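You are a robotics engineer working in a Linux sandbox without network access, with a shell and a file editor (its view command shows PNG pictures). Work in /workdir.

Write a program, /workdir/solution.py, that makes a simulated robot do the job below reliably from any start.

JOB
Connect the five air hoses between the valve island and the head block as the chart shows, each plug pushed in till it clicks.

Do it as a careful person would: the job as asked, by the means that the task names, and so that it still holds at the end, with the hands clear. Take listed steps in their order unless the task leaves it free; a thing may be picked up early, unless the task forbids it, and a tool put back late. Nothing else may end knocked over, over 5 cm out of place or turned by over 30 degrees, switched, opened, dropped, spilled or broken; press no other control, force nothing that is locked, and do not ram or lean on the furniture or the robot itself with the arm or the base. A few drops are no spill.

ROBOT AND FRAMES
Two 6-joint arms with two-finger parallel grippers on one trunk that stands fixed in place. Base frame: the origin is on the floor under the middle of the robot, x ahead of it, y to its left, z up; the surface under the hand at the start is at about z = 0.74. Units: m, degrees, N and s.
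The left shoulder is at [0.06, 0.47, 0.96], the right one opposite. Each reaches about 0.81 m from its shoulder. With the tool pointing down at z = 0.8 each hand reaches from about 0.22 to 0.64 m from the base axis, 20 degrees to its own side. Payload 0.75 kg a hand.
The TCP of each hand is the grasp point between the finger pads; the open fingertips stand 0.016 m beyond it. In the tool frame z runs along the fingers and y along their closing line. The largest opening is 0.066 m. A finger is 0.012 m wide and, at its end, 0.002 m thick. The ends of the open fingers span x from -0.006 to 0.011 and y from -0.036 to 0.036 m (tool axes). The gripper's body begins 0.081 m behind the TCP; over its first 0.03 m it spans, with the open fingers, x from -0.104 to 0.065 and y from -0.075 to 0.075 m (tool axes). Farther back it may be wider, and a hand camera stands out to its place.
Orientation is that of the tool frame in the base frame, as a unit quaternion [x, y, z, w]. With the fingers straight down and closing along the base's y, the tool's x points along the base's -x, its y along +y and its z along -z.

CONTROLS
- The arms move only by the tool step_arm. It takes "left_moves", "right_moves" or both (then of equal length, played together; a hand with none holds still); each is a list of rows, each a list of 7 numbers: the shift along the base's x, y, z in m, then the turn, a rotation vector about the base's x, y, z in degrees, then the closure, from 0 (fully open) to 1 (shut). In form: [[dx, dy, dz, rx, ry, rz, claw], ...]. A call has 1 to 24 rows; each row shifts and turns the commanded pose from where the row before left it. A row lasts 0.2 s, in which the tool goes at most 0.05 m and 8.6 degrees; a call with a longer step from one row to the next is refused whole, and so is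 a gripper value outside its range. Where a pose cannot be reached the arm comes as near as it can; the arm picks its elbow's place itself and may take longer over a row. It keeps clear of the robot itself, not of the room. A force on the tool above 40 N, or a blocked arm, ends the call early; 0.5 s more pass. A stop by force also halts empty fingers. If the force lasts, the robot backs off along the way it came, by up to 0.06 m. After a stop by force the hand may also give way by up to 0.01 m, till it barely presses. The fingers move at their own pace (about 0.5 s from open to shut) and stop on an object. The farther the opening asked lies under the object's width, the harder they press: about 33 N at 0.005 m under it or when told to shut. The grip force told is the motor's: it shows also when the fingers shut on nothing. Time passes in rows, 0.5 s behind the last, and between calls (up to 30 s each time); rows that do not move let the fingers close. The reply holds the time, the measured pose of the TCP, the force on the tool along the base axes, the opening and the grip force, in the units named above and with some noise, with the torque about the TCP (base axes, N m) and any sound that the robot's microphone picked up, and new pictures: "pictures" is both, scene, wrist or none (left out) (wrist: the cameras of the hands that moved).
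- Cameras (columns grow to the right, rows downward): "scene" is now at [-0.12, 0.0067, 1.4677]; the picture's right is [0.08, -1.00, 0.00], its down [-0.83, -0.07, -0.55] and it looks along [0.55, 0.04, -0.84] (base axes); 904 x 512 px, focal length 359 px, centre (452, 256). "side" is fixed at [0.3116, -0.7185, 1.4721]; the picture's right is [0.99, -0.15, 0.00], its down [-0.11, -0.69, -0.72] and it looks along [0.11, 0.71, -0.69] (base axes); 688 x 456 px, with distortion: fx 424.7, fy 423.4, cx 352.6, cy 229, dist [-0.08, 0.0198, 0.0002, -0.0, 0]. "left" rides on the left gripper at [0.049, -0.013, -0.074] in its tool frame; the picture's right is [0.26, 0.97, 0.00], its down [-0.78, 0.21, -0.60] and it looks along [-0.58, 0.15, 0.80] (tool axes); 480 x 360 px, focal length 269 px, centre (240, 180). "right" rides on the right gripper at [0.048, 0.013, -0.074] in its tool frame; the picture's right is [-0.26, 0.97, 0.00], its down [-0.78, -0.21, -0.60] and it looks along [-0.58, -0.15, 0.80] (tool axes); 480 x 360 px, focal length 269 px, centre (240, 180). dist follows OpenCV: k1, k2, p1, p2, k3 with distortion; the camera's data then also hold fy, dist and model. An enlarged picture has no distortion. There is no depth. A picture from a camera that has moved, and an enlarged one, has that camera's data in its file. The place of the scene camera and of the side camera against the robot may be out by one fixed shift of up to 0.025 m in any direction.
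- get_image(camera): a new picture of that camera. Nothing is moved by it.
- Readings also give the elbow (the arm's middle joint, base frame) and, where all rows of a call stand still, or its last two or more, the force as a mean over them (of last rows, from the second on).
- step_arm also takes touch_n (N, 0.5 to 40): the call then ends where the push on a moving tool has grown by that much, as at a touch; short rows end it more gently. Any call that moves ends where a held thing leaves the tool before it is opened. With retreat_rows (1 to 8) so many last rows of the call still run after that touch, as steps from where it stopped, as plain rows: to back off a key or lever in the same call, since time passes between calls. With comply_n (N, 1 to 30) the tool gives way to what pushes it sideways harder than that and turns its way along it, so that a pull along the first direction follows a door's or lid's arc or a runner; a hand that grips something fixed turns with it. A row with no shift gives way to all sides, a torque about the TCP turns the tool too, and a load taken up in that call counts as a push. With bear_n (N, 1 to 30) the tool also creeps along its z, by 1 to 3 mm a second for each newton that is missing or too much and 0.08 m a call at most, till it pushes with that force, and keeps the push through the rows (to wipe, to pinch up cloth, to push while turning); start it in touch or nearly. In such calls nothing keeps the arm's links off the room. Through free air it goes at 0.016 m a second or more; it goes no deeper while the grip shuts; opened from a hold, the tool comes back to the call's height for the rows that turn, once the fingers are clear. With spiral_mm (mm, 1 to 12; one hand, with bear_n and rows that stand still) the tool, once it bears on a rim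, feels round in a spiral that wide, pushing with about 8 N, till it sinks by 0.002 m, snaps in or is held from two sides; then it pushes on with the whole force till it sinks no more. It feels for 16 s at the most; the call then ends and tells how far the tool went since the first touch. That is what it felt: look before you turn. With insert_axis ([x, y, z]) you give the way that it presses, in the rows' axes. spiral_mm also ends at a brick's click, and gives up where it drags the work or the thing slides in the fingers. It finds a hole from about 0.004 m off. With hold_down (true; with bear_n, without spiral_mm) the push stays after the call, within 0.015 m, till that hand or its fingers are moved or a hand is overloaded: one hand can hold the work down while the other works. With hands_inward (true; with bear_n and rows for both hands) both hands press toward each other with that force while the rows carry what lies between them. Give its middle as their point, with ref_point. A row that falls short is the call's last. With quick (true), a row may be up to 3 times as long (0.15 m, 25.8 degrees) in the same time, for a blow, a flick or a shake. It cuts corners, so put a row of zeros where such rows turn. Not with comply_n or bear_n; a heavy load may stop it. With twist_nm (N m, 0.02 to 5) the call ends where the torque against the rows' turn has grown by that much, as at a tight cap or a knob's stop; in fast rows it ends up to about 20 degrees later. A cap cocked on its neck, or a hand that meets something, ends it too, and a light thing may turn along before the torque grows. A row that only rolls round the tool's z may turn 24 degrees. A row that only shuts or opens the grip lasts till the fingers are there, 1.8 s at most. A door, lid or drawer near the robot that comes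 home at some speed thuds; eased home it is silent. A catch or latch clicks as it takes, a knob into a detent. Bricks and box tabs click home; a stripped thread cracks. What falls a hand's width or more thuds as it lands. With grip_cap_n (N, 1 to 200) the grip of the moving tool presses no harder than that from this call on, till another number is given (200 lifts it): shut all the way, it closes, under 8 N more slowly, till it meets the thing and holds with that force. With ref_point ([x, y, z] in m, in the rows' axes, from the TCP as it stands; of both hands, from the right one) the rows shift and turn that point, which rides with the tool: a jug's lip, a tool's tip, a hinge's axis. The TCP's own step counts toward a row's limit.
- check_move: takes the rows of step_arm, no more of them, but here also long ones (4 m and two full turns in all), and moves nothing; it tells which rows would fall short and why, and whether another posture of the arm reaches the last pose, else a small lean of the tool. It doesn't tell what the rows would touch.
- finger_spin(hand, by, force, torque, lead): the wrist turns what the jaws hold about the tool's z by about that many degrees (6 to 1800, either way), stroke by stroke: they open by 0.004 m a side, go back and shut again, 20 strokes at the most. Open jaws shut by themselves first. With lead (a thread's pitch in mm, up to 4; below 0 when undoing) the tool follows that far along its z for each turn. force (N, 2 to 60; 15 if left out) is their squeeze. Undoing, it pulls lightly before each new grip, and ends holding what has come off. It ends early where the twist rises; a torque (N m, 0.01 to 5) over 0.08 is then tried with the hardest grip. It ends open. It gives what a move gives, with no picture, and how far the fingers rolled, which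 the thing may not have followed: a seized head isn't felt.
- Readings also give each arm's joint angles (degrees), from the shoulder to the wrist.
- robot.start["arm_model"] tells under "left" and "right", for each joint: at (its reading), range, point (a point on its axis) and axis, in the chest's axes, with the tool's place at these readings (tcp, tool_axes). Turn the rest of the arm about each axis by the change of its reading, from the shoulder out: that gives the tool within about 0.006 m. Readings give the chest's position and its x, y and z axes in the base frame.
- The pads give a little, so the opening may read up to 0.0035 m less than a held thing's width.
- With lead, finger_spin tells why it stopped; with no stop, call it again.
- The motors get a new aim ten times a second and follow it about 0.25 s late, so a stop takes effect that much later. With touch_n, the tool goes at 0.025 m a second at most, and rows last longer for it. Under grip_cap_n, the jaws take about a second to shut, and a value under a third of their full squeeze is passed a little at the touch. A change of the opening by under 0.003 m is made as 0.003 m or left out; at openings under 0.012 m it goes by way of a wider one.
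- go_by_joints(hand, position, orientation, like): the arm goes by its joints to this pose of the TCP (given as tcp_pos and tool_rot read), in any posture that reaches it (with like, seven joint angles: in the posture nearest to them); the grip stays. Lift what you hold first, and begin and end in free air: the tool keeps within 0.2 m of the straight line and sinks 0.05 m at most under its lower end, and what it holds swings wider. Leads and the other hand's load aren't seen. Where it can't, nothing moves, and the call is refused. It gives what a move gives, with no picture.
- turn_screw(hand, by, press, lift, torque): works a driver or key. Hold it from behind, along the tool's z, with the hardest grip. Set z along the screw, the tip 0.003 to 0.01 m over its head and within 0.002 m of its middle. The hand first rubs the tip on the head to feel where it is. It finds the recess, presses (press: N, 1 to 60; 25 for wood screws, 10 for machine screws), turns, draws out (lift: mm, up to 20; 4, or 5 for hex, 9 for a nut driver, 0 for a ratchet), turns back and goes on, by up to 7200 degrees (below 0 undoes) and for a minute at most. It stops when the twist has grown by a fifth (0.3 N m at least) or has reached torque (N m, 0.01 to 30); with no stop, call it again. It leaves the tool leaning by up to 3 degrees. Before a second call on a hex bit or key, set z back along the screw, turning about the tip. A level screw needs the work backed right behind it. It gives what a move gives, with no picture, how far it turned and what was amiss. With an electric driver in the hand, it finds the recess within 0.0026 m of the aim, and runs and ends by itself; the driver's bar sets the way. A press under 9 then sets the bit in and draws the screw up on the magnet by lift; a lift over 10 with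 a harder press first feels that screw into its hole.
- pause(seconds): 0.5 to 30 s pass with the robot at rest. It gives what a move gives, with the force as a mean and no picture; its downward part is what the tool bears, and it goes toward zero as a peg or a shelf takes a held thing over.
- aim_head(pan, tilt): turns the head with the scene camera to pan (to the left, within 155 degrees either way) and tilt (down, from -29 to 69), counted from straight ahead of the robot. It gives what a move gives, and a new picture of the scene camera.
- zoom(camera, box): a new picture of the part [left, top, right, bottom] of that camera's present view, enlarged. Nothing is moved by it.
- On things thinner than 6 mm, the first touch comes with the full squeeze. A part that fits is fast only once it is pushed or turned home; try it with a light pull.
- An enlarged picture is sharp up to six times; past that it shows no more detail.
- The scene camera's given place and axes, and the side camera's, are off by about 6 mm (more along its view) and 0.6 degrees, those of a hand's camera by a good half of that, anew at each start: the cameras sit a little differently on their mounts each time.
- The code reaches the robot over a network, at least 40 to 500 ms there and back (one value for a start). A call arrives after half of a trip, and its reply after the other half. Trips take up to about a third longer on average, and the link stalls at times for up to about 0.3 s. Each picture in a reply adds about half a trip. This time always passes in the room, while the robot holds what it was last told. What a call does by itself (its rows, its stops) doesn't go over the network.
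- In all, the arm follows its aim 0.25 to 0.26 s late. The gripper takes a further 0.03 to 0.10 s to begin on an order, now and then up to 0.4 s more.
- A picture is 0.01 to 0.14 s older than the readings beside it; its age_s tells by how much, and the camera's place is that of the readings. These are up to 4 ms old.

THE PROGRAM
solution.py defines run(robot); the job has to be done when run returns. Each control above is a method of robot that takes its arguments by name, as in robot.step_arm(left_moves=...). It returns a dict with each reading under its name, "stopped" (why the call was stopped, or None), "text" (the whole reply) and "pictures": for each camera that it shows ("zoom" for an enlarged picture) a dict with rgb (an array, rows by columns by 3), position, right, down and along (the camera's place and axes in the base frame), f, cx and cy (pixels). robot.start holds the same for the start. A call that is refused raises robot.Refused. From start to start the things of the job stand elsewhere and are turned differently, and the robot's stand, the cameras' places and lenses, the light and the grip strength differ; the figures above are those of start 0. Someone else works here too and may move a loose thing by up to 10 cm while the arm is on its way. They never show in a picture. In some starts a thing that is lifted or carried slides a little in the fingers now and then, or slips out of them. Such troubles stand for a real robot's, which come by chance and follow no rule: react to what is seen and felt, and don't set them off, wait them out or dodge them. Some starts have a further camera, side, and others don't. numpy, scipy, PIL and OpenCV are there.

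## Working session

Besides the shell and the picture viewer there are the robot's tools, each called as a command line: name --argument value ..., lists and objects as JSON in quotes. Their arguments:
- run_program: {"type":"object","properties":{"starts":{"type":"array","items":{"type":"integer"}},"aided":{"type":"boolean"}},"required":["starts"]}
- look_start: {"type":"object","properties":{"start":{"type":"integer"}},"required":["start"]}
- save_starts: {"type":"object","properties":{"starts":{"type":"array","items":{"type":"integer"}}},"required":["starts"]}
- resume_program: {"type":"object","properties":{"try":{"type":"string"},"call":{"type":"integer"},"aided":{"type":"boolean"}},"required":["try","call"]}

Start 0 reads:
t: 0.0
left_tcp_pos: [0.3276, 0.1329, 0.9925]
left_tool_rot: [0.003, 1.0, 0.008, -0.006]
left_wrist_force: [-0.3, 0.2, 0.0]
left_torque: [0.01, 0.01, 0.03]
left_gripper_width: 0.066
left_gripper_force: 0.1
left_joint angles: [51.6, 15.4, 0.0, 82.5, 0.0, 83.2, 51.2]
left_elbow: [0.1449, 0.3629, 1.233]
right_tcp_pos: [0.2718, -0.0981, 1.0746]
right_tool_rot: [-0.002, 1.0, -0.009, -0.004]
right_wrist_force: [0.5, -0.1, 0.2]
right_torque: [-0.04, 0.01, 0.01]
right_gripper_width: 0.066
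right_gripper_force: 0.0
right_joint angles: [60.3, 14.9, 0.0, 67.6, 0.0, 98.7, 60.1]
right_elbow: [0.1269, -0.353, 1.235]
chest position: [0.0001, 0.0001, 0.9599]
chest axes: [[1.0, 0.0004, 0.0], [-0.0004, 1.0, 0.0], [0.0, 0.0, 1.0]]
head pan, tilt: [4.4, 56.7]
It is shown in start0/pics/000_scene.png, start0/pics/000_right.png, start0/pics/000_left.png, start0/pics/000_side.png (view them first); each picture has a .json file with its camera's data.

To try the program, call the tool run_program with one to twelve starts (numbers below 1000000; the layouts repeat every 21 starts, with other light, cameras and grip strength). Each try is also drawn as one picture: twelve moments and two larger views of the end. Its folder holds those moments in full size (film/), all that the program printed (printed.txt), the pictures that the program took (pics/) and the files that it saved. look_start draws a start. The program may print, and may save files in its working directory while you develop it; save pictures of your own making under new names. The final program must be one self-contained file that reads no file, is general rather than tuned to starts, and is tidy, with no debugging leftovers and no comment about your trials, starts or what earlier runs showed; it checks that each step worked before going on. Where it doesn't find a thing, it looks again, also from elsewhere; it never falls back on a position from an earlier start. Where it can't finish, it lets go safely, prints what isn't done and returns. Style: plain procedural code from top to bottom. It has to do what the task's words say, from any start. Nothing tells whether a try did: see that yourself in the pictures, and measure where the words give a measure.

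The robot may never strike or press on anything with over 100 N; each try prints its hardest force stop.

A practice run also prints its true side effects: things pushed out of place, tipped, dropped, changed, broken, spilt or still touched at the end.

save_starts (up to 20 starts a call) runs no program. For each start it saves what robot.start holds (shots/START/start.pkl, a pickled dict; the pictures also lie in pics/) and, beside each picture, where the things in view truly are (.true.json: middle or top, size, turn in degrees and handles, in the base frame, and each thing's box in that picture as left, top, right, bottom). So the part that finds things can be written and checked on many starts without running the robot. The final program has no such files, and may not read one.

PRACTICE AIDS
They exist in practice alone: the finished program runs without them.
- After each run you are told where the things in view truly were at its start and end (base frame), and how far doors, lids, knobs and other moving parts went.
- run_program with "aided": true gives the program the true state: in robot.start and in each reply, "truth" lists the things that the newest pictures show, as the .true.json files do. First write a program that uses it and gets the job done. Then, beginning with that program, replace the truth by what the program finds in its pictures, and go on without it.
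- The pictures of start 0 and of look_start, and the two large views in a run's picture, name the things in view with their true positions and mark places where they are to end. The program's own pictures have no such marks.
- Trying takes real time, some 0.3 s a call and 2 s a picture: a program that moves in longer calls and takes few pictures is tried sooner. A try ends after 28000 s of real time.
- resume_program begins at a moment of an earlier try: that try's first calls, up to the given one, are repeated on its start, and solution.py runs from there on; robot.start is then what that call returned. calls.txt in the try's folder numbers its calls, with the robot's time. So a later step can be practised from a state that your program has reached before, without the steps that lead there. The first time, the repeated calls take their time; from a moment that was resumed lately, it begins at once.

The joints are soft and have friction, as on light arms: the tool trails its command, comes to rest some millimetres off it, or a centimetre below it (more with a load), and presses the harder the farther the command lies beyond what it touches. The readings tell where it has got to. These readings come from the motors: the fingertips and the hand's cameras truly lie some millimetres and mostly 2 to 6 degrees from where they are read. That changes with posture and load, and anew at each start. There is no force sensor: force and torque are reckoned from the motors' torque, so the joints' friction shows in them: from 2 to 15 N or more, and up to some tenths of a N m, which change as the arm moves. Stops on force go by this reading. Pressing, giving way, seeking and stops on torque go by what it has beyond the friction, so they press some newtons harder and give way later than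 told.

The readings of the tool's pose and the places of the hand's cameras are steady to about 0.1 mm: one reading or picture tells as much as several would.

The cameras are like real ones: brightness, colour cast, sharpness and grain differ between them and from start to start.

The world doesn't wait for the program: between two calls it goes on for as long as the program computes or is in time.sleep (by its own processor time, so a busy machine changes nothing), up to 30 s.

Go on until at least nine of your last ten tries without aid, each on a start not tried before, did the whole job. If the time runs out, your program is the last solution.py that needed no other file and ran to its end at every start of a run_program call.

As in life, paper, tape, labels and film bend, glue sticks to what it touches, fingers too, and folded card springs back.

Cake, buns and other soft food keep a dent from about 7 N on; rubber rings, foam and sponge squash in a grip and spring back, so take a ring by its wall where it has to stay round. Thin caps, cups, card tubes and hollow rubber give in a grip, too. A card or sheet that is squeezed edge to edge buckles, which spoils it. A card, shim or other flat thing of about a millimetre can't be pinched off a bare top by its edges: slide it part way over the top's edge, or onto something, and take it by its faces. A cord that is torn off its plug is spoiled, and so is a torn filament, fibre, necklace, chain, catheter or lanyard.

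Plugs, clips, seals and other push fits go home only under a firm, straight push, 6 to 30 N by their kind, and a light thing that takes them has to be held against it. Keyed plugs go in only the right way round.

```bash
cd /workdir; ls -laR . | head -50; cat start0/pics/*.json; nproc; free -g; python3 -c "import numpy, scipy, cv2, PIL, sys; print(sys.version, numpy.__version__, scipy.__version__, cv2.__version__)"; pip list 2>/dev/null
```

```text
.:
total 16
drwxr-xr-x  4 agent agent 4096 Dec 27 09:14 .
drwxr-xr-x 22 root  root  4096 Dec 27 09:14 ..
drwxr-xr-x  2 agent agent 4096 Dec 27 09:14 pics
drwxr-xr-x  3 agent agent 4096 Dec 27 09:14 start0

./pics:
total 8
drwxr-xr-x 2 agent agent 4096 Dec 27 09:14 .
drwxr-xr-x 4 agent agent 4096 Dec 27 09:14 ..

./start0:
total 12
drwxr-xr-x 3 agent agent 4096 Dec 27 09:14 .
drwxr-xr-x 4 agent agent 4096 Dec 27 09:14 ..
drwxr-xr-x 2 agent agent 4096 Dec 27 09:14 pics

./start0/pics:
total 1540
drwxr-xr-x 2 agent agent   4096 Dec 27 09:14 .
drwxr-xr-x 3 agent agent   4096 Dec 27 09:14 ..
-rw-r--r-- 1 agent agent    196 Jan  1  1970 000_left.json
-rw-r--r-- 1 agent agent 255292 Jan  1  1970 000_left.png
-rw-r--r-- 1 agent agent    200 Jan  1  1970 000_right.json
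-rw-r--r-- 1 agent agent 235385 Jan  1  1970 000_right.png
-rw-r--r-- 1 agent agent    196 Jan  1  1970 000_scene.json
-rw-r--r-- 1 agent agent 675285 Jan  1  1970 000_scene.png
-rw-r--r-- 1 agent agent    271 Jan  1  1970 000_side.json
-rw-r--r-- 1 agent agent 377118 Jan  1  1970 000_side.png
{"position": [0.2799, 0.1201, 1.0665], "right": [-0.2507, 0.9679, 0.0193], "down": [0.7851, 0.1916, 0.589], "along": [0.5664, 0.1627, -0.8079], "f": 268.8, "cx": 240.0, "cy": 180.0, "age_s": 0.04}{"position": [0.2232, -0.0844, 1.1496], "right": [0.2529, 0.9673, -0.0186], "down": [0.7833, -0.1934, 0.5908], "along": [0.5679, -0.164, -0.8066], "f": 268.8, "cx": 240.0, "cy": 180.0, "age_s": 0.036}{"position": [-0.12, 0.0067, 1.4677], "right": [0.0779, -0.997, 0.0], "down": [-0.8333, -0.0651, -0.5489], "along": [0.5472, 0.0427, -0.8359], "f": 358.9, "cx": 452.0, "cy": 256.0, "age_s": 0.035}{"position": [0.3116, -0.7185, 1.4721], "right": [0.988, -0.1543, 0.0], "down": [-0.1072, -0.6866, -0.7191], "along": [0.111, 0.7105, -0.6949], "f": 424.7, "cx": 352.6, "cy": 229.0, "fy": 423.4, "dist": [-0.08, 0.0198, 0.0002, -0.0, 0], "model": "radial", "age_s": 0.035}2
               total        used        free      shared  buff/cache   available
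Mem:               3           0           3           0           0           3
Swap:              0           0           0
3.13.15 (main, Aug  5 2026, 12:25:43) [GCC 15.3.0] 2.3.5 1.16.1 4.12.0
```

View /workdir/start0/pics/000_scene.png

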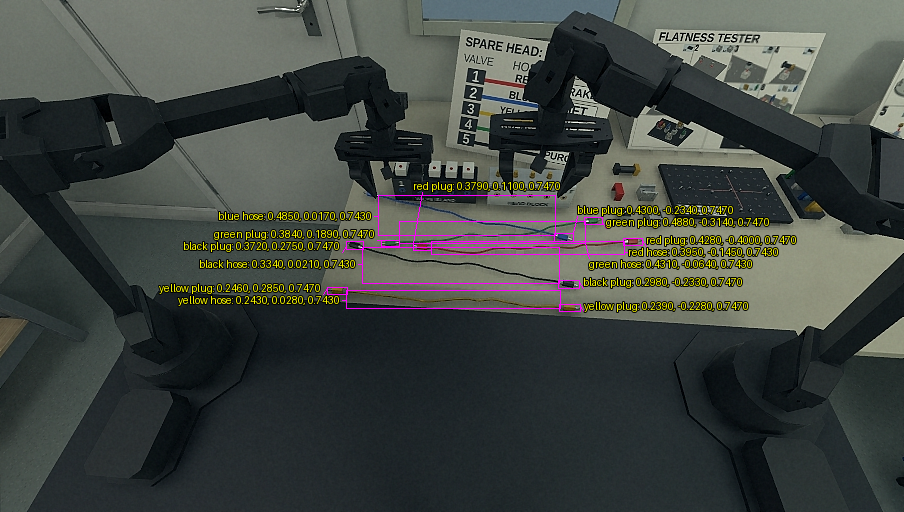

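View /workdir/start0/pics/000_right.png

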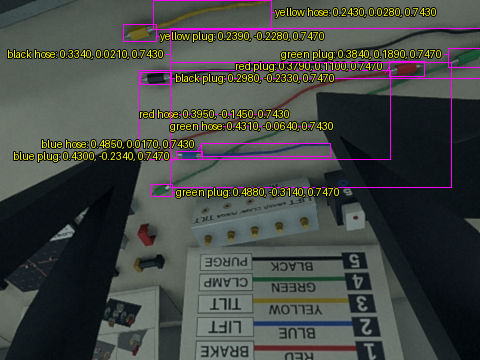

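View /workdir/start0/pics/000_left.png

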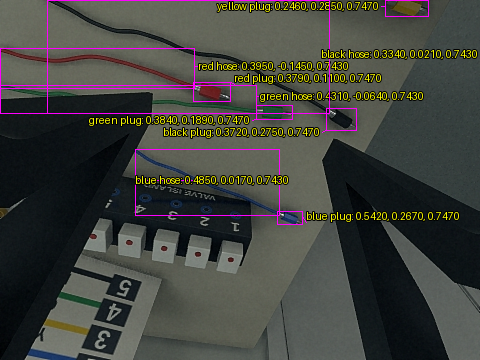

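View /workdir/start0/pics/000_side.png

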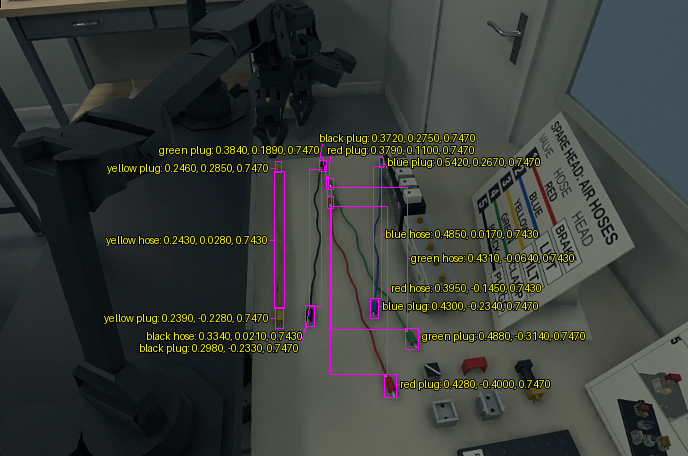

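save_starts --starts '[0,1,2,3,4,5,6,7,8,9,10,11,12,13,14,15,16,17,18,19]'

```text
shots/0: start.pkl, pics/000_scene.true.json, pics/000_right.true.json, pics/000_left.true.json, pics/000_side.true.json
shots/1: start.pkl, pics/000_scene.true.json, pics/000_right.true.json, pics/000_left.true.json, pics/000_side.true.json
shots/2: start.pkl, pics/000_scene.true.json, pics/000_right.true.json, pics/000_left.true.json, pics/000_side.true.json
shots/3: start.pkl, pics/000_scene.true.json, pics/000_right.true.json, pics/000_left.true.json, pics/000_side.true.json
shots/4: start.pkl, pics/000_scene.true.json, pics/000_right.true.json, pics/000_left.true.json, pics/000_side.true.json
shots/5: start.pkl, pics/000_scene.true.json, pics/000_right.true.json, pics/000_left.true.json, pics/000_side.true.json
shots/6: start.pkl, pics/000_scene.true.json, pics/000_right.true.json, pics/000_left.true.json, pics/000_side.true.json
shots/7: start.pkl, pics/000_scene.true.json, pics/000_right.true.json, pics/000_left.true.json, pics/000_side.true.json
shots/8: start.pkl, pics/000_scene.true.json, pics/000_right.true.json, pics/000_left.true.json, pics/000_side.true.json
shots/9: start.pkl, pics/000_scene.true.json, pics/000_right.true.json, pics/000_left.true.json, pics/000_side.true.json
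shots/10: start.pkl, pics/000_scene.true.json, pics/000_right.true.json, pics/000_left.true.json, pics/000_side.true.json
shots/11: start.pkl, pics/000_scene.true.json, pics/000_right.true.json, pics/000_left.true.json, pics/000_side.true.json
shots/12: start.pkl, pics/000_scene.true.json, pics/000_right.true.json, pics/000_left.true.json, pics/000_side.true.json
shots/13: start.pkl, pics/000_scene.true.json, pics/000_right.true.json, pics/000_left.true.json, pics/000_side.true.json
shots/14: start.pkl, pics/000_scene.true.json, pics/000_right.true.json, pics/000_left.true.json, pics/000_side.true.json
shots/15: start.pkl, pics/000_scene.true.json, pics/000_right.true.json, pics/000_left.true.json, pics/000_side.true.json
shots/16: start.pkl, pics/000_scene.true.json, pics/000_right.true.json, pics/000_left.true.json, pics/000_side.true.json
shots/17: start.pkl, pics/000_scene.true.json, pics/000_right.true.json, pics/000_left.true.json, pics/000_side.true.json
shots/18: start.pkl, pics/000_scene.true.json, pics/000_right.true.json, pics/000_left.true.json, pics/000_side.true.json
shots/19: start.pkl, pics/000_scene.true.json, pics/000_right.true.json, pics/000_left.true.json, pics/000_side.true.json
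```

```bash
cd /workdir; ls -R shots | head -40
```

```text
shots:
0
1
10
11
12
13
14
15
16
17
18
19
2
3
4
5
6
7
8
9

shots/0:
pics
start.pkl

shots/0/pics:
000_left.json
000_left.png
000_left.true.json
000_right.json
000_right.png
000_right.true.json
000_scene.json
000_scene.png
000_scene.true.json
000_side.json
000_side.png
000_side.true.json
```

```bash
cd /workdir; cat shots/0/pics/000_scene.true.json; echo; cat shots/0/pics/000_left.true.json; echo; python3 -c "
import pickle,pprint
d=pickle.load(open('shots/0/start.pkl','rb'))
for k,v in d.items():
    if k=='pictures':
        for c,p in v.items(): print(c,{a:(b if a!='rgb' else b.shape) for a,b in p.items()})
    else: print(k, v)
"
```

```text
{"time_s": 0.0, "things": [{"name": "red hose", "centre": [0.395, -0.145, 0.743], "corners": [[0.377, 0.09, 0.747], [0.425, -0.38, 0.747], [0.425, -0.38, 0.747], [0.377, 0.09, 0.747]], "top_z": 0.747, "box": [431, 241, 624, 254]}, {"name": "red plug", "centre": [0.379, 0.11, 0.747], "size": [0.015, 0.015, 0.044], "yaw": -4.0, "tilt": 90, "foot_top_z": [0.737, 0.757], "box": [413, 243, 431, 250]}, {"name": "red plug", "centre": [0.428, -0.4, 0.747], "size": [0.015, 0.015, 0.044], "yaw": 9.0, "tilt": 90, "foot_top_z": [0.737, 0.757], "box": [623, 238, 642, 245]}, {"name": "blue hose", "centre": [0.485, 0.017, 0.743], "corners": [[0.435, -0.215, 0.748], [0.435, -0.215, 0.748], [0.538, 0.248, 0.747], [0.538, 0.248, 0.747]], "top_z": 0.748, "box": [378, 195, 555, 235]}, {"name": "blue plug", "centre": [0.542, 0.267, 0.747], "size": [0.015, 0.015, 0.044], "yaw": -13.0, "tilt": 90, "foot_top_z": [0.737, 0.757]}, {"name": "blue plug", "centre": [0.43, -0.234, 0.747], "size": [0.015, 0.015, 0.044], "yaw": -18.0, "tilt": 89, "foot_top_z": [0.737, 0.757], "box": [554, 233, 573, 241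]}, {"name": "yellow hose", "centre": [0.243, 0.028, 0.743], "corners": [[0.246, 0.265, 0.747], [0.24, -0.209, 0.747], [0.24, -0.209, 0.747], [0.246, 0.265, 0.747]], "top_z": 0.747, "box": [346, 290, 560, 308]}, {"name": "yellow plug", "centre": [0.246, 0.285, 0.747], "size": [0.015, 0.015, 0.044], "yaw": -1.0, "tilt": 90, "foot_top_z": [0.737, 0.757], "box": [327, 287, 347, 294]}, {"name": "yellow plug", "centre": [0.239, -0.228, 0.747], "size": [0.015, 0.015, 0.044], "yaw": -1.0, "tilt": 90, "foot_top_z": [0.737, 0.757], "box": [559, 304, 580, 311]}, {"name": "green hose", "centre": [0.431, -0.064, 0.743], "corners": [[0.387, 0.169, 0.747], [0.484, -0.294, 0.747], [0.484, -0.294, 0.747], [0.387, 0.169, 0.747]], "top_z": 0.747, "box": [399, 221, 585, 243]}, {"name": "green plug", "centre": [0.384, 0.189, 0.747], "size": [0.015, 0.015, 0.044], "yaw": 8.0, "tilt": 90, "foot_top_z": [0.737, 0.757], "box": [381, 240, 399, 246]}, {"name": "green plug", "centre": [0.488, -0.314, 0.747], "size": [0.015, 0.015, 0.044], "yaw": 13.0, "tilt": 90, "foot_top_z": [0.737, 0.757], "box": [584, 217, 602, 224]}, {"name": "black hose", "centre": [0.334, 0.021, 0.743], "corners": [[0.302, -0.213, 0.747], [0.302, -0.213, 0.747], [0.367, 0.256, 0.747], [0.367, 0.256, 0.747]], "top_z": 0.747, "box": [362, 247, 559, 283]}, {"name": "black plug", "centre": [0.372, 0.275, 0.747], "size": [0.015, 0.015, 0.044], "yaw": -16.0, "tilt": 90, "foot_top_z": [0.737, 0.757], "box": [346, 241, 363, 249]}, {"name": "black plug", "centre": [0.298, -0.233, 0.747], "size": [0.015, 0.015, 0.044], "yaw": -9.0, "tilt": 90, "foot_top_z": [0.737, 0.757], "box": [558, 280, 579, 288]}]}
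{"time_s": 0.0, "things": [{"name": "red hose", "centre": [0.395, -0.145, 0.743], "corners": [[0.377, 0.09, 0.747], [0.425, -0.38, 0.747], [0.425, -0.38, 0.747], [0.377, 0.09, 0.747]], "top_z": 0.747, "box": [0, 48, 194, 88]}, {"name": "red plug", "centre": [0.379, 0.11, 0.747], "size": [0.015, 0.015, 0.044], "yaw": -4.0, "tilt": 90, "foot_top_z": [0.737, 0.757], "box": [193, 82, 230, 101]}, {"name": "red plug", "centre": [0.428, -0.4, 0.747], "size": [0.015, 0.015, 0.044], "yaw": 9.0, "tilt": 90, "foot_top_z": [0.737, 0.757]}, {"name": "blue hose", "centre": [0.485, 0.017, 0.743], "corners": [[0.435, -0.215, 0.748], [0.435, -0.215, 0.748], [0.538, 0.248, 0.747], [0.538, 0.248, 0.747]], "top_z": 0.748, "box": [135, 149, 279, 215]}, {"name": "blue plug", "centre": [0.542, 0.267, 0.747], "size": [0.015, 0.015, 0.044], "yaw": -13.0, "tilt": 90, "foot_top_z": [0.737, 0.757], "box": [277, 211, 302, 224]}, {"name": "blue plug", "centre": [0.43, -0.234, 0.747], "size": [0.015, 0.015, 0.044], "yaw": -18.0, "tilt": 89, "foot_top_z": [0.737, 0.757]}, {"name": "yellow hose", "centre": [0.243, 0.028, 0.743], "corners": [[0.246, 0.265, 0.747], [0.24, -0.209, 0.747], [0.24, -0.209, 0.747], [0.246, 0.265, 0.747]], "top_z": 0.747}, {"name": "yellow plug", "centre": [0.246, 0.285, 0.747], "size": [0.015, 0.015, 0.044], "yaw": -1.0, "tilt": 90, "foot_top_z": [0.737, 0.757], "box": [385, 0, 428, 16]}, {"name": "yellow plug", "centre": [0.239, -0.228, 0.747], "size": [0.015, 0.015, 0.044], "yaw": -1.0, "tilt": 90, "foot_top_z": [0.737, 0.757]}, {"name": "green hose", "centre": [0.431, -0.064, 0.743], "corners": [[0.387, 0.169, 0.747], [0.484, -0.294, 0.747], [0.484, -0.294, 0.747], [0.387, 0.169, 0.747]], "top_z": 0.747, "box": [0, 85, 256, 113]}, {"name": "green plug", "centre": [0.384, 0.189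, 0.747], "size": [0.015, 0.015, 0.044], "yaw": 8.0, "tilt": 90, "foot_top_z": [0.737, 0.757], "box": [256, 105, 292, 119]}, {"name": "green plug", "centre": [0.488, -0.314, 0.747], "size": [0.015, 0.015, 0.044], "yaw": 13.0, "tilt": 90, "foot_top_z": [0.737, 0.757]}, {"name": "black hose", "centre": [0.334, 0.021, 0.743], "corners": [[0.302, -0.213, 0.747], [0.302, -0.213, 0.747], [0.367, 0.256, 0.747], [0.367, 0.256, 0.747]], "top_z": 0.747, "box": [47, 0, 329, 113]}, {"name": "black plug", "centre": [0.372, 0.275, 0.747], "size": [0.015, 0.015, 0.044], "yaw": -16.0, "tilt": 90, "foot_top_z": [0.737, 0.757], "box": [326, 108, 356, 130]}, {"name": "black plug", "centre": [0.298, -0.233, 0.747], "size": [0.015, 0.015, 0.044], "yaw": -9.0, "tilt": 90, "foot_top_z": [0.737, 0.757]}]}
stopped None
text t: 0.0
left_tcp_pos: [0.3276, 0.1329, 0.9925]
left_tool_rot: [0.003, 1.0, 0.008, -0.006]
left_wrist_force: [-0.3, 0.2, 0.0]
left_torque: [0.01, 0.01, 0.03]
left_gripper_width: 0.066
left_gripper_force: 0.1
left_joint angles: [51.6, 15.4, 0.0, 82.5, 0.0, 83.2, 51.2]
left_elbow: [0.1449, 0.3629, 1.233]
right_tcp_pos: [0.2718, -0.0981, 1.0746]
right_tool_rot: [-0.002, 1.0, -0.009, -0.004]
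right_wrist_force: [0.5, -0.1, 0.2]
right_torque: [-0.04, 0.01, 0.01]
right_gripper_width: 0.066
right_gripper_force: 0.0
right_joint angles: [60.3, 14.9, 0.0, 67.6, 0.0, 98.7, 60.1]
right_elbow: [0.1269, -0.353, 1.235]
chest position: [0.0001, 0.0001, 0.9599]
chest axes: [[1.0, 0.0004, 0.0], [-0.0004, 1.0, 0.0], [0.0, 0.0, 1.0]]
head pan, tilt: [4.4, 56.7]
t 0.0
left_tcp_pos [0.3276, 0.1329, 0.9925]
left_tool_rot [0.003, 1.0, 0.008, -0.006]
left_wrist_force [-0.3, 0.2, 0.0]
left_torque [0.01, 0.01, 0.03]
left_gripper_width 0.066
left_gripper_force 0.1
left_joint angles [51.6, 15.4, 0.0, 82.5, 0.0, 83.2, 51.2]
left_elbow [0.1449, 0.3629, 1.233]
right_tcp_pos [0.2718, -0.0981, 1.0746]
right_tool_rot [-0.002, 1.0, -0.009, -0.004]
right_wrist_force [0.5, -0.1, 0.2]
right_torque [-0.04, 0.01, 0.01]
right_gripper_width 0.066
right_gripper_force 0.0
right_joint angles [60.3, 14.9, 0.0, 67.6, 0.0, 98.7, 60.1]
right_elbow [0.1269, -0.353, 1.235]
chest position [0.0001, 0.0001, 0.9599]
chest axes [[1.0, 0.0004, 0.0], [-0.0004, 1.0, 0.0], [0.0, 0.0, 1.0]]
head pan, tilt [4.4, 56.7]
scene {'position': array([-0.12  ,  0.0067,  1.4677]), 'right': array([ 0.0779, -0.997 ,  0.    ]), 'down': array([-0.8333, -0.0651, -0.5489]), 'along': array([ 0.5472,  0.0427, -0.8359]), 'f': 358.9, 'cx': 452.0, 'cy': 256.0, 'age_s': 0.035, 'rgb': (512, 904, 3)}
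right {'position': array([ 0.2232, -0.0844,  1.1496]), 'right': array([ 0.2529,  0.9673, -0.0186]), 'down': array([ 0.7833, -0.1934,  0.5908]), 'along': array([ 0.5679, -0.164 , -0.8066]), 'f': 268.8, 'cx': 240.0, 'cy': 180.0, 'age_s': 0.036, 'rgb': (360, 480, 3)}
left {'position': array([0.2799, 0.1201, 1.0665]), 'right': array([-0.2507,  0.9679,  0.0193]), 'down': array([0.7851, 0.1916, 0.589 ]), 'along': array([ 0.5664,  0.1627, -0.8079]), 'f': 268.8, 'cx': 240.0, 'cy': 180.0, 'age_s': 0.04, 'rgb': (360, 480, 3)}
side {'position': array([ 0.3116, -0.7185,  1.4721]), 'right': array([ 0.988 , -0.1543,  0.    ]), 'down': array([-0.1072, -0.6866, -0.7191]), 'along': array([ 0.111 ,  0.7105, -0.6949]), 'f': 424.7, 'cx': 352.6, 'cy': 229.0, 'fy': 423.4, 'dist': array([-0.08  ,  0.0198,  0.0002, -0.    ,  0.    ]), 'model': 'radial', 'age_s': 0.035, 'rgb': (456, 688, 3)}
arm_model {'left': {'at': [51.57, 15.4, 0.0, 82.51, 0.0, 83.22, 51.25], 'range': [[-175.0, 175.0], [-104.0, 70.0], [0.0, 0.0], [2.0, 178.0], [-175.0, 175.0], [-105.0, 126.0], [-175.0, 175.0]], 'point': [[0.06, 0.47, -0.048], [0.06, 0.47, 0.0], [0.06, 0.47, 0.0], [0.1452, 0.3626, 0.2734], [0.2683, 0.2074, 0.2459], [0.3299, 0.1298, 0.2321], [0.3286, 0.1314, 0.1274]], 'axis': [[0.0, 0.0, -1.0], [0.7834, 0.6215, 0.0], [0.0, 0.0, 0.0], [0.7834, 0.6215, 0.0], [-0.6156, 0.7759, 0.1377], [0.7834, 0.6215, -0.0001], [0.0124, -0.0155, 0.9998]], 'slides': [False, False, False, False, False, False, False], 'tcp': [0.3275, 0.1329, 0.0324], 'tool_axes': [[-0.9999, 0.0048, 0.0116], [0.0049, 0.9999, 0.0154], [-0.0116, 0.0155, -0.9998]]}, 'right': {'at': [60.34, 14.85, 0.0, 67.55, 0.02, 98.72, 60.08], 'range': [[-175.0, 175.0], [-104.0, 70.0], [0.0, 0.0], [2.0, 178.0], [-175.0, 175.0], [-105.0, 126.0], [-175.0, 175.0]], 'point':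 [[0.06, -0.47, -0.0481], [0.06, -0.47, 0.0], [0.06, -0.47, 0.0], [0.1265, -0.3532, 0.2747], [0.2246, -0.1809, 0.3011], [0.2737, -0.0948, 0.3143], [0.2727, -0.0965, 0.2096]], 'axis': [[0.0, 0.0, 1.0], [-0.869, 0.4949, 0.0], [0.0, 0.0, 0.0], [-0.869, 0.4949, 0.0], [0.4905, 0.8613, 0.1321], [-0.869, 0.4948, 0.0003], [-0.01, -0.017, -0.9998]], 'slides': [False, False, False, False, False, False, False], 'tcp': [0.2718, -0.0981, 0.1146], 'tool_axes': [[-1.0, -0.0037, 0.0093], [-0.0038, 0.9999, -0.0169], [-0.0092, -0.017, -0.9998]]}}
```

```bash
cd /workdir; mkdir -p view; python3 -c "
from PIL import Image
for g in range(4):
    W=Image.new('RGB',(1600,1200))
    for i in range(6):
        s=g*6+i
        if s>19: break
        im=Image.open(f'shots/{s}/pics/000_scene.png').crop((252,0,702,330)).resize((545,400),Image.LANCZOS)
        W.paste(im,((i%3)*533,(i//3)*400))
    W.crop((0,0,1600,800)).save(f'view/sc{g}.png')
"
```

```text
(no output)
```

View /workdir/view/sc0.png

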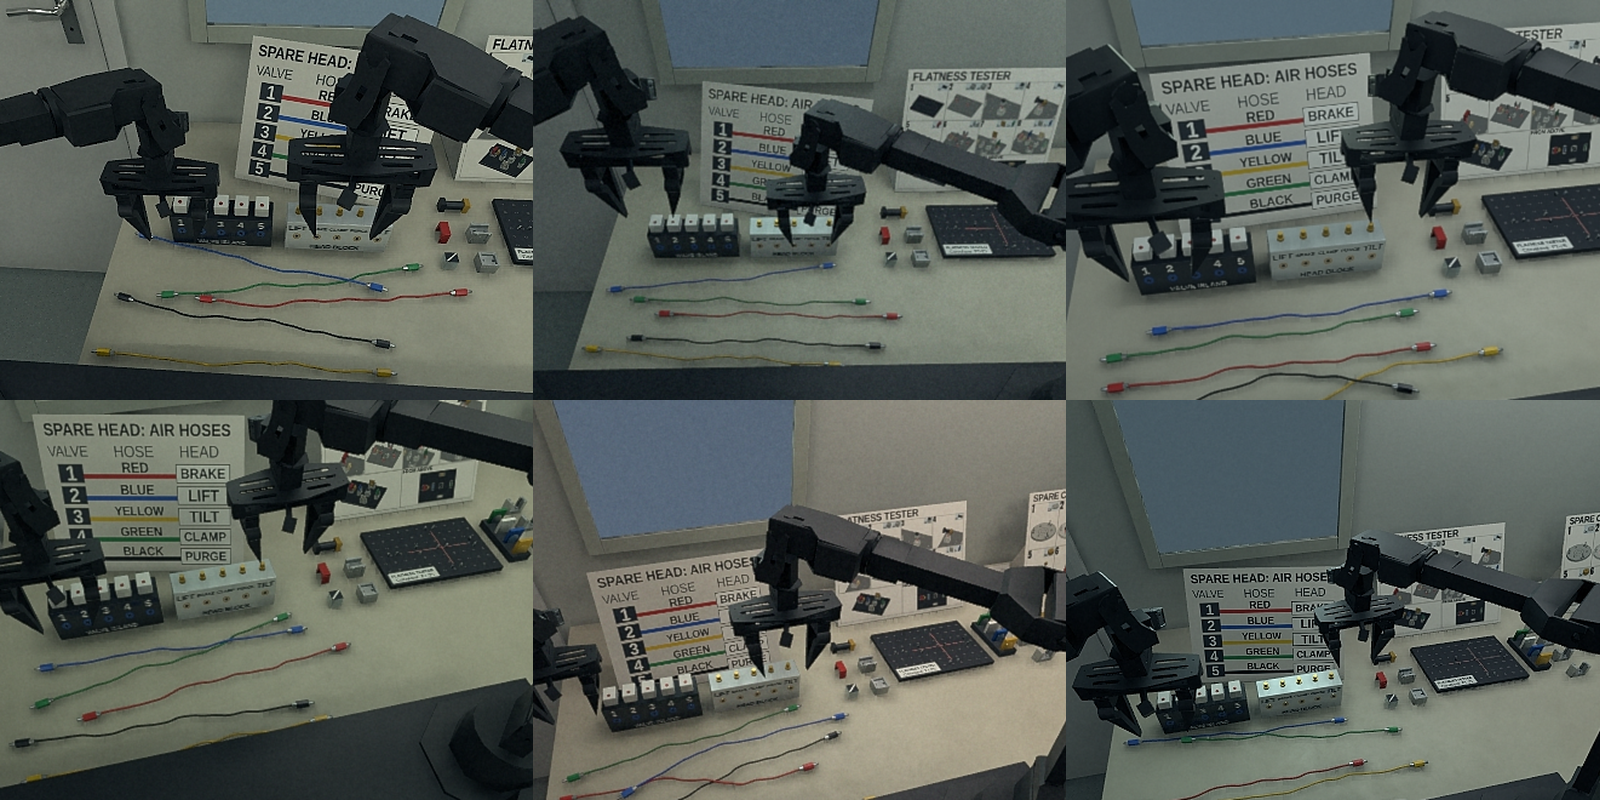

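View /workdir/view/sc1.png

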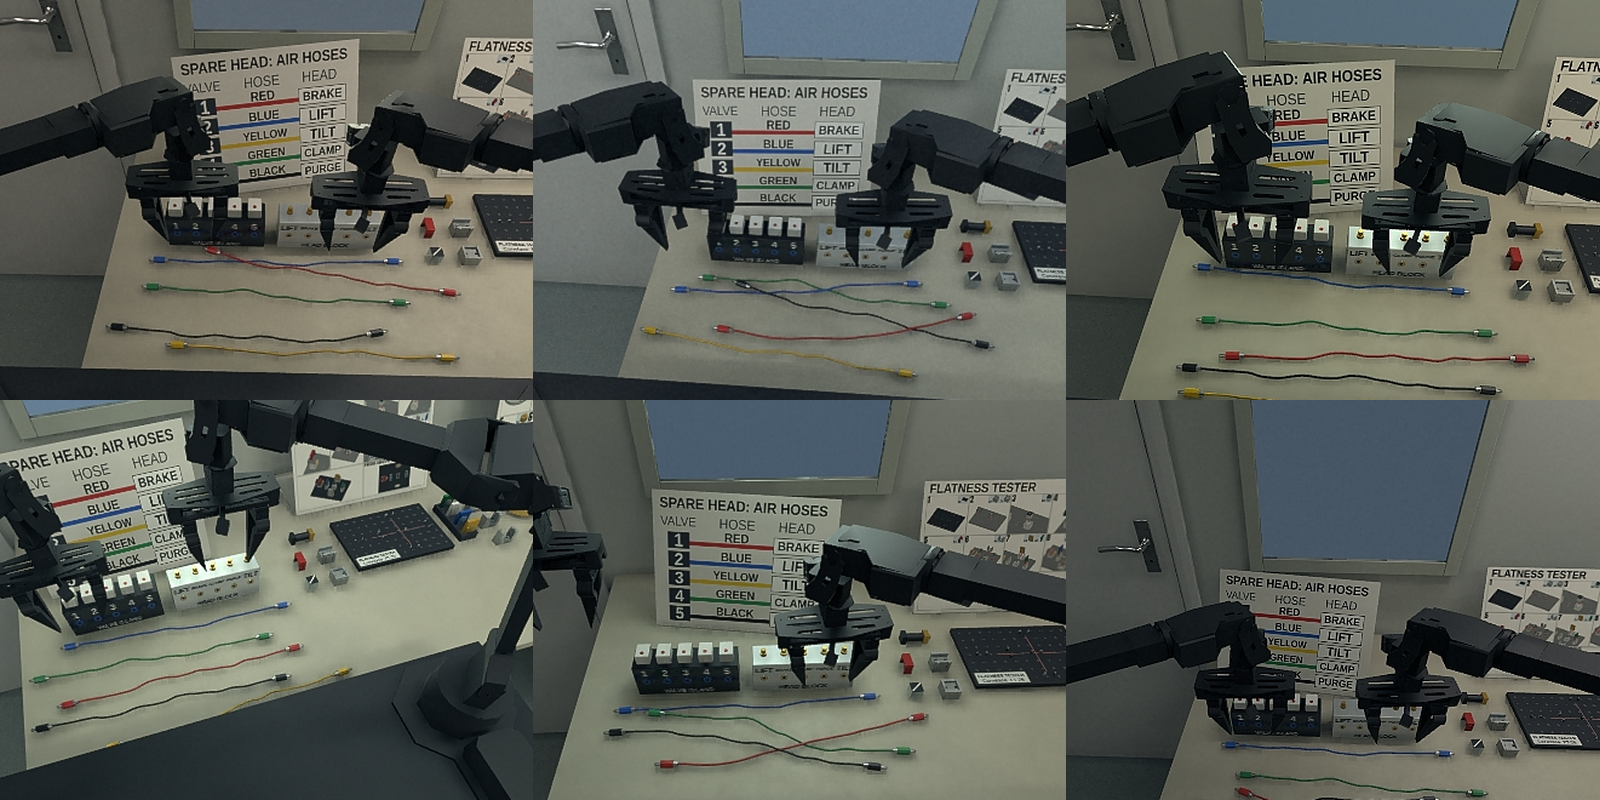

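View /workdir/view/sc2.png

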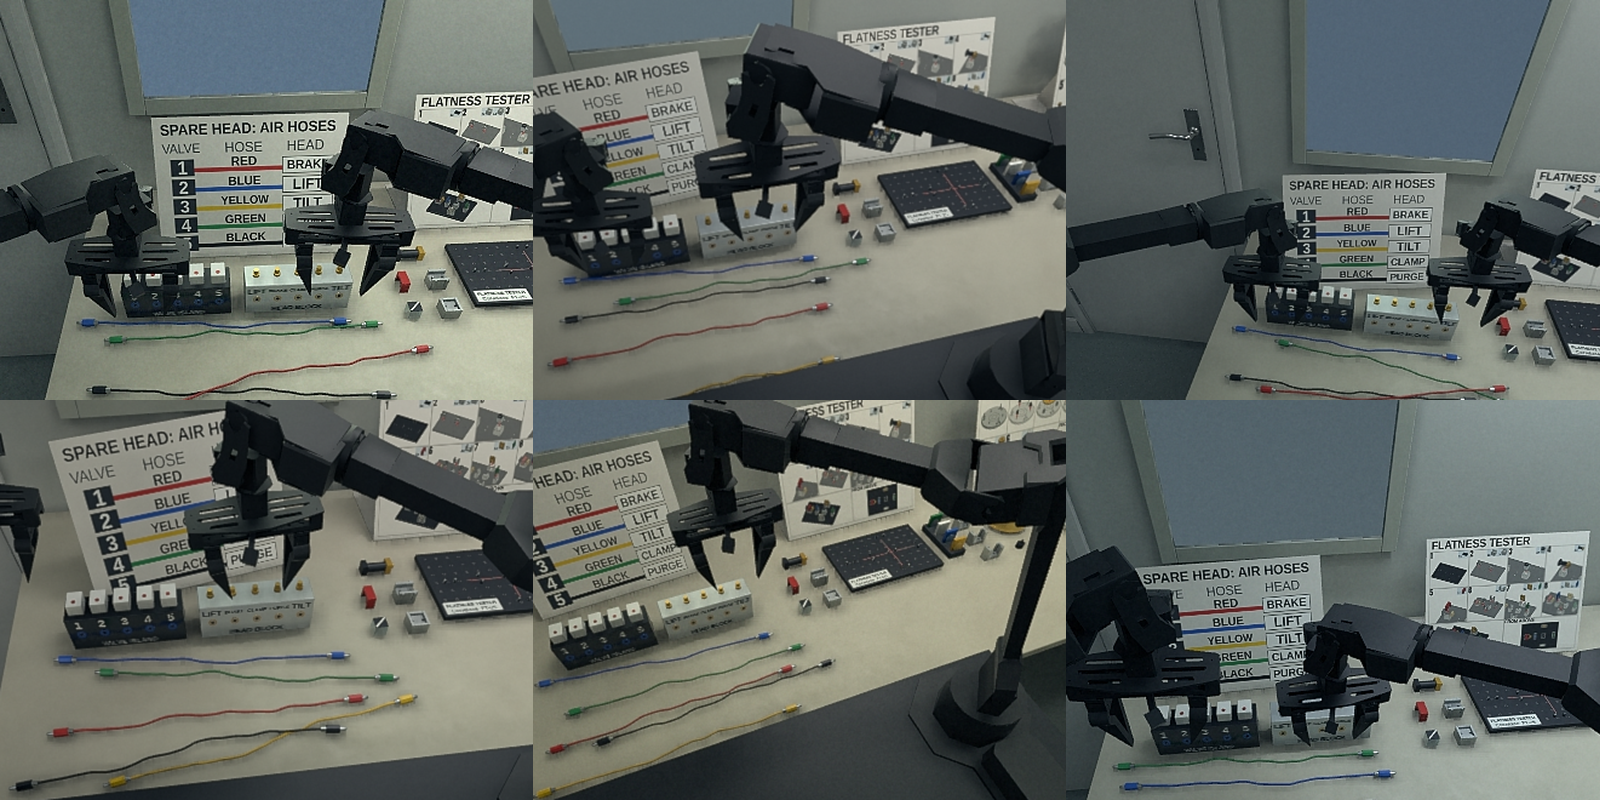

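```bash
cd /workdir; cat > tools_truth.py <<'E'
import json,glob,pickle
for s in range(20):
    th={}
    for f in glob.glob(f'shots/{s}/pics/*.true.json'):
        for t in json.load(open(f))['things']:
            th[(t['name'],tuple(t['centre']))]=t
    d=pickle.load(open(f'shots/{s}/start.pkl','rb'))
    print(s, list(d['pictures']), d['head pan, tilt'], d['pictures']['scene']['position'], d['pictures']['scene']['f'], d['pictures']['left']['f'], d['chest position'], d['left_tcp_pos'], d['right_tcp_pos'])
    print('   ', ' '.join(f"{k[0][:3]}({k[1][0]:.2f},{k[1][1]:.2f},{k[1][2]:.3f},{t['yaw']:.0f})" for k,t in th.items() if 'plug' in k[0]), set(k[0] for k in th if 'plug' not in k[0] and 'hose' not in k[0]))
E
python3 tools_truth.py
```

```text
0 ['scene', 'right', 'left', 'side'] [4.4, 56.7] [-0.12    0.0067  1.4677] 358.9 268.8 [0.0001, 0.0001, 0.9599] [0.3276, 0.1329, 0.9925] [0.2718, -0.0981, 1.0746]
    red(0.38,0.11,0.747,-4) red(0.43,-0.40,0.747,9) blu(0.54,0.27,0.747,-13) blu(0.43,-0.23,0.747,-18) yel(0.25,0.28,0.747,-1) yel(0.24,-0.23,0.747,-1) gre(0.38,0.19,0.747,8) gre(0.49,-0.31,0.747,13) bla(0.37,0.28,0.747,-16) bla(0.30,-0.23,0.747,-9) set()
1 ['scene', 'right', 'left', 'side'] [-0.8, 55.7] [-1.1820e-01 -1.2000e-03  1.4693e+00] 314.0 268.8 [-0.0, 0.0002, 0.96] [0.3032, 0.1834, 1.0965] [0.3457, -0.066, 0.991]
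    red(0.36,0.25,0.747,-2) red(0.34,-0.27,0.747,-2) blu(0.43,0.37,0.747,7) blu(0.49,-0.14,0.747,7) yel(0.27,0.39,0.747,-5) yel(0.22,-0.12,0.747,-5) gre(0.40,0.31,0.747,-2) gre(0.38,-0.20,0.747,-2) bla(0.29,0.30,0.747,-3) bla(0.27,-0.21,0.747,-3) {'splitter cube'}
2 ['scene', 'right', 'left', 'side'] [-8.9, 51.3] [-0.1131 -0.0146  1.4763] 414.8 268.8 [0.0001, -0.0, 0.9602] [0.2753, 0.0889, 1.0689] [0.3655, -0.201, 1.0371]
    red(0.33,0.23,0.747,0) red(0.34,-0.28,0.747,0) blu(0.44,0.16,0.747,1) blu(0.45,-0.35,0.747,1) yel(0.26,0.11,0.747,0) yel(0.31,-0.39,0.747,2) gre(0.39,0.24,0.747,2) gre(0.41,-0.28,0.747,2) bla(0.29,0.27,0.747,-2) bla(0.26,-0.23,0.747,-24) {'splitter cube'}
3 ['scene', 'right', 'left', 'side'] [-13.2, 59.1] [-0.1257 -0.019   1.4641] 364.4 268.8 [0.0001, 0.0002, 0.9601] [0.334, 0.1144, 0.9918] [0.3606, -0.2101, 1.035]
    red(0.33,0.15,0.747,6) red(0.38,-0.36,0.747,6) blu(0.46,0.23,0.747,-2) blu(0.44,-0.28,0.747,-1) yel(0.22,0.25,0.747,0) yel(0.22,-0.26,0.747,0) gre(0.38,0.24,0.747,12) gre(0.48,-0.27,0.747,13) bla(0.30,0.27,0.747,-4) bla(0.26,-0.24,0.747,-4) {'splitter cube'}
4 ['scene', 'right', 'left', 'side'] [-14.3, 48.3] [-0.111  -0.0245  1.4815] 324.9 268.8 [-0.0, -0.0001, 0.9601] [0.3747, 0.1841, 0.9922] [0.317, -0.1565, 1.0665]
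    red(0.37,0.29,0.747,-1) red(0.32,-0.22,0.747,6) blu(0.35,0.17,0.747,22) blu(0.44,-0.34,0.747,1) yel(0.26,0.20,0.747,-5) gre(0.42,0.28,0.747,10) gre(0.49,-0.23,0.747,8) bla(0.30,0.21,0.747,8) bla(0.39,-0.30,0.747,10) {'splitter cube'}
5 ['scene', 'right', 'left', 'side'] [-12.4, 47.9] [-0.1097 -0.0214  1.4821] 308.5 268.8 [-0.0001, 0.0, 0.96] [0.2702, 0.105, 1.0654] [0.3949, -0.2305, 1.027]
    red(0.34,0.27,0.747,1) red(0.34,-0.25,0.747,1) blu(0.52,0.27,0.747,-5) blu(0.47,-0.24,0.747,-5) yel(0.31,0.13,0.747,0) yel(0.31,-0.38,0.747,0) gre(0.49,0.15,0.747,-9) gre(0.41,-0.36,0.747,-9) bla(0.29,0.20,0.747,-8) bla(0.22,-0.30,0.747,-7) {'splitter cube'}
6 ['scene', 'right', 'left', 'side'] [2.2, 57.0] [-0.1203  0.0033  1.4672] 352.2 268.8 [0.0001, 0.0001, 0.9598] [0.3371, 0.1062, 0.9917] [0.3231, -0.1416, 0.9921]
    red(0.51,0.10,0.747,-25) red(0.41,-0.40,0.747,-9) blu(0.48,0.22,0.747,-1) blu(0.49,-0.30,0.747,1) yel(0.27,0.15,0.747,-2) yel(0.26,-0.36,0.747,-1) gre(0.41,0.22,0.747,-3) gre(0.38,-0.29,0.747,-3) bla(0.31,0.28,0.747,-4) bla(0.31,-0.24,0.747,12) {'splitter cube'}
7 ['scene', 'right', 'left', 'side'] [4.4, 54.0] [-0.116   0.0071  1.472 ] 341.4 268.8 [-0.0001, 0.0001, 0.96] [0.3173, 0.1554, 1.0162] [0.3291, -0.1272, 0.9927]
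    red(0.34,0.14,0.747,175) red(0.41,-0.36,0.747,17) blu(0.43,0.25,0.747,3) blu(0.49,-0.26,0.747,3) yel(0.33,0.29,0.747,-7) yel(0.27,-0.22,0.747,-7) gre(0.47,0.20,0.747,0) gre(0.43,-0.31,0.747,-1) bla(0.46,0.12,0.747,-24) bla(0.34,-0.38,0.747,-10) {'splitter cube'}
8 ['scene', 'right', 'left', 'side'] [3.9, 53.0] [-0.1145  0.0062  1.4735] 390.2 268.8 [-0.0002, 0.0, 0.96] [0.2747, 0.0928, 1.0587] [0.33, -0.1245, 0.9919]
    red(0.32,0.15,0.747,3) red(0.35,-0.36,0.747,3) blu(0.52,0.25,0.747,-3) blu(0.49,-0.27,0.747,-3) yel(0.24,0.21,0.747,0) yel(0.24,-0.30,0.747,0) gre(0.39,0.21,0.747,1) gre(0.40,-0.30,0.747,1) bla(0.29,0.22,0.747,-1) bla(0.28,-0.29,0.747,-1) {'splitter cube'}
9 ['scene', 'right', 'left', 'side'] [-17.9, 62.4] [-0.1325 -0.024   1.4595] 309.5 268.8 [-0.0, 0.0, 0.9599] [0.3339, 0.1137, 0.9916] [0.3296, -0.1262, 1.0494]
    red(0.34,0.23,0.747,-1) red(0.34,-0.28,0.747,-1) blu(0.50,0.21,0.747,-4) blu(0.46,-0.30,0.747,-4) yel(0.22,0.16,0.747,3) yel(0.24,-0.36,0.747,3) gre(0.43,0.29,0.747,-5) gre(0.39,-0.22,0.747,-5) bla(0.30,0.29,0.747,-4) bla(0.27,-0.22,0.747,-4) {'splitter cube'}
10 ['scene', 'right', 'left', 'side'] [-3.0, 50.5] [-0.111  -0.005   1.4776] 369.4 268.8 [0.0001, 0.0001, 0.96] [0.3671, 0.2485, 1.0818] [0.3344, -0.1107, 0.9914]
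    red(0.35,0.17,0.747,178) red(0.44,-0.33,0.747,10) blu(0.48,0.27,0.747,2) blu(0.50,-0.24,0.747,2) yel(0.23,0.32,0.747,-1) yel(0.22,-0.19,0.747,-1) gre(0.47,0.21,0.747,-8) gre(0.36,-0.28,0.747,-4) bla(0.43,0.28,0.747,1) bla(0.32,-0.22,0.747,-10) {'splitter cube'}
11 ['scene', 'right', 'left', 'side'] [2.2, 45.1] [-0.104   0.004   1.4871] 321.7 268.8 [-0.0, 0.0, 0.96] [0.3366, 0.1059, 0.9915] [0.3253, -0.1375, 0.9922]
    red(0.36,0.15,0.747,-23) red(0.32,-0.36,0.747,-2) blu(0.49,0.20,0.747,-1) blu(0.48,-0.31,0.747,-1) yel(0.22,0.12,0.747,6) yel(0.28,-0.39,0.747,6) gre(0.41,0.15,0.747,-3) gre(0.38,-0.36,0.747,-3) bla(0.33,0.26,0.747,1) bla(0.36,-0.25,0.747,3) {'splitter cube'}
12 ['scene', 'right', 'left', 'side'] [-3.6, 48.2] [-0.1081 -0.0062  1.4814] 389.0 268.8 [0.0, 0.0001, 0.9599] [0.3327, 0.1172, 0.9922] [0.3211, -0.1485, 1.0357]
    red(0.30,0.12,0.747,26) red(0.41,-0.38,0.747,7) blu(0.52,0.28,0.747,-3) blu(0.49,-0.24,0.747,-3) yel(0.27,0.16,0.747,-5) yel(0.22,-0.36,0.747,-5) gre(0.47,0.22,0.747,1) gre(0.48,-0.30,0.747,1) bla(0.36,0.23,0.747,-4) bla(0.31,-0.28,0.747,-5) {'splitter cube'}
13 ['scene', 'right', 'left', 'side'] [-14.0, 55.7] [-0.121  -0.0215  1.4692] 351.1 268.8 [-0.0001, 0.0, 0.9598] [0.3391, 0.0987, 0.9917] [0.2583, -0.1303, 1.0909]
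    red(0.34,0.25,0.747,1) red(0.34,-0.26,0.747,1) blu(0.53,0.24,0.747,-6) blu(0.47,-0.27,0.747,-6) yel(0.22,0.28,0.747,0) yel(0.22,-0.23,0.747,0) gre(0.45,0.13,0.747,-1) gre(0.44,-0.38,0.747,-1) bla(0.43,0.23,0.747,-2) bla(0.41,-0.28,0.747,-2) set()
14 ['scene', 'right', 'left', 'side'] [7.6, 46.2] [-0.1062  0.0134  1.485 ] 320.6 268.8 [-0.0001, 0.0001, 0.9601] [0.331, 0.1237, 0.9923] [0.3712, -0.1906, 0.9928]
    red(0.33,0.16,0.747,0) red(0.40,-0.35,0.747,-167) blu(0.49,0.26,0.747,-2) blu(0.48,-0.25,0.747,-2) yel(0.21,0.27,0.747,0) yel(0.21,-0.24,0.747,0) gre(0.47,0.15,0.747,-9) gre(0.36,-0.36,0.747,-22) bla(0.35,0.23,0.747,2) bla(0.36,-0.28,0.747,2) {'splitter cube'}
15 ['scene', 'right', 'left', 'side'] [-6.9, 56.5] [-0.1201 -0.0105  1.4681] 400.5 268.8 [0.0001, -0.0001, 0.96] [0.4165, 0.254, 1.0279] [0.3454, -0.0696, 1.0325]
    red(0.34,0.26,0.747,1) red(0.35,-0.25,0.747,1) blu(0.50,0.27,0.747,-6) blu(0.45,-0.25,0.747,-6) yel(0.24,0.16,0.747,11) yel(0.33,-0.34,0.747,10) gre(0.46,0.19,0.747,-9) gre(0.39,-0.32,0.747,-9) bla(0.25,0.31,0.747,6) bla(0.29,-0.20,0.747,-9) {'splitter cube'}
16 ['scene', 'right', 'left', 'side'] [-21.2, 60.2] [-0.1307 -0.0297  1.4626] 311.0 268.8 [-0.0001, 0.0001, 0.9601] [0.2931, 0.1997, 1.1221] [0.3288, -0.1276, 1.0543]
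    red(0.33,0.29,0.747,2) red(0.34,-0.23,0.747,2) blu(0.51,0.30,0.747,-6) blu(0.46,-0.21,0.747,-6) yel(0.24,0.32,0.747,0) yel(0.24,-0.20,0.747,0) gre(0.41,0.24,0.747,-1) gre(0.40,-0.27,0.747,-1) bla(0.31,0.20,0.747,2) bla(0.33,-0.32,0.747,2) {'splitter cube'}
17 ['scene', 'right', 'left', 'side'] [-5.9, 45.9] [-0.1055 -0.0105  1.4856] 364.3 268.8 [0.0001, 0.0001, 0.96] [0.2596, 0.1284, 1.1009] [0.3375, -0.0994, 0.9912]
    red(0.30,0.34,0.747,-4) red(0.20,-0.15,0.747,-32) blu(0.45,0.29,0.747,-3) blu(0.43,-0.22,0.747,-3) yel(0.22,0.21,0.747,6) yel(0.28,-0.30,0.747,5) gre(0.50,0.32,0.747,-2) gre(0.48,-0.20,0.747,-2) bla(0.35,0.34,0.747,1) bla(0.36,-0.18,0.747,1) {'splitter cube'}
18 ['scene', 'right', 'left', 'side'] [6.5, 57.7] [-0.1218  0.0097  1.4663] 377.1 268.8 [0.0, -0.0, 0.96] [0.3233, 0.144, 1.0128] [0.3254, -0.1358, 0.9926]
    red(0.34,0.24,0.747,0) red(0.34,-0.27,0.747,0) blu(0.43,0.18,0.747,10) blu(0.52,-0.33,0.747,10) yel(0.23,0.13,0.747,3) yel(0.26,-0.38,0.747,3) gre(0.38,0.22,0.747,6) gre(0.43,-0.29,0.747,6) bla(0.28,0.22,0.747,-1) bla(0.27,-0.29,0.747,-1) {'splitter cube'}
19 ['scene', 'right', 'left', 'side'] [-15.4, 63.8] [-0.134  -0.02    1.4576] 344.0 268.8 [-0.0, -0.0, 0.9599] [0.3283, 0.1319, 1.03] [0.2607, -0.1252, 1.0899]
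    red(0.32,0.16,0.747,2) red(0.34,-0.35,0.747,2) blu(0.49,0.28,0.747,-7) blu(0.42,-0.23,0.747,-7) yel(0.23,0.26,0.747,-1) yel(0.22,-0.25,0.747,-1) gre(0.41,0.23,0.747,-4) gre(0.38,-0.28,0.747,-4) bla(0.28,0.25,0.747,2) bla(0.30,-0.27,0.747,2) set()
```

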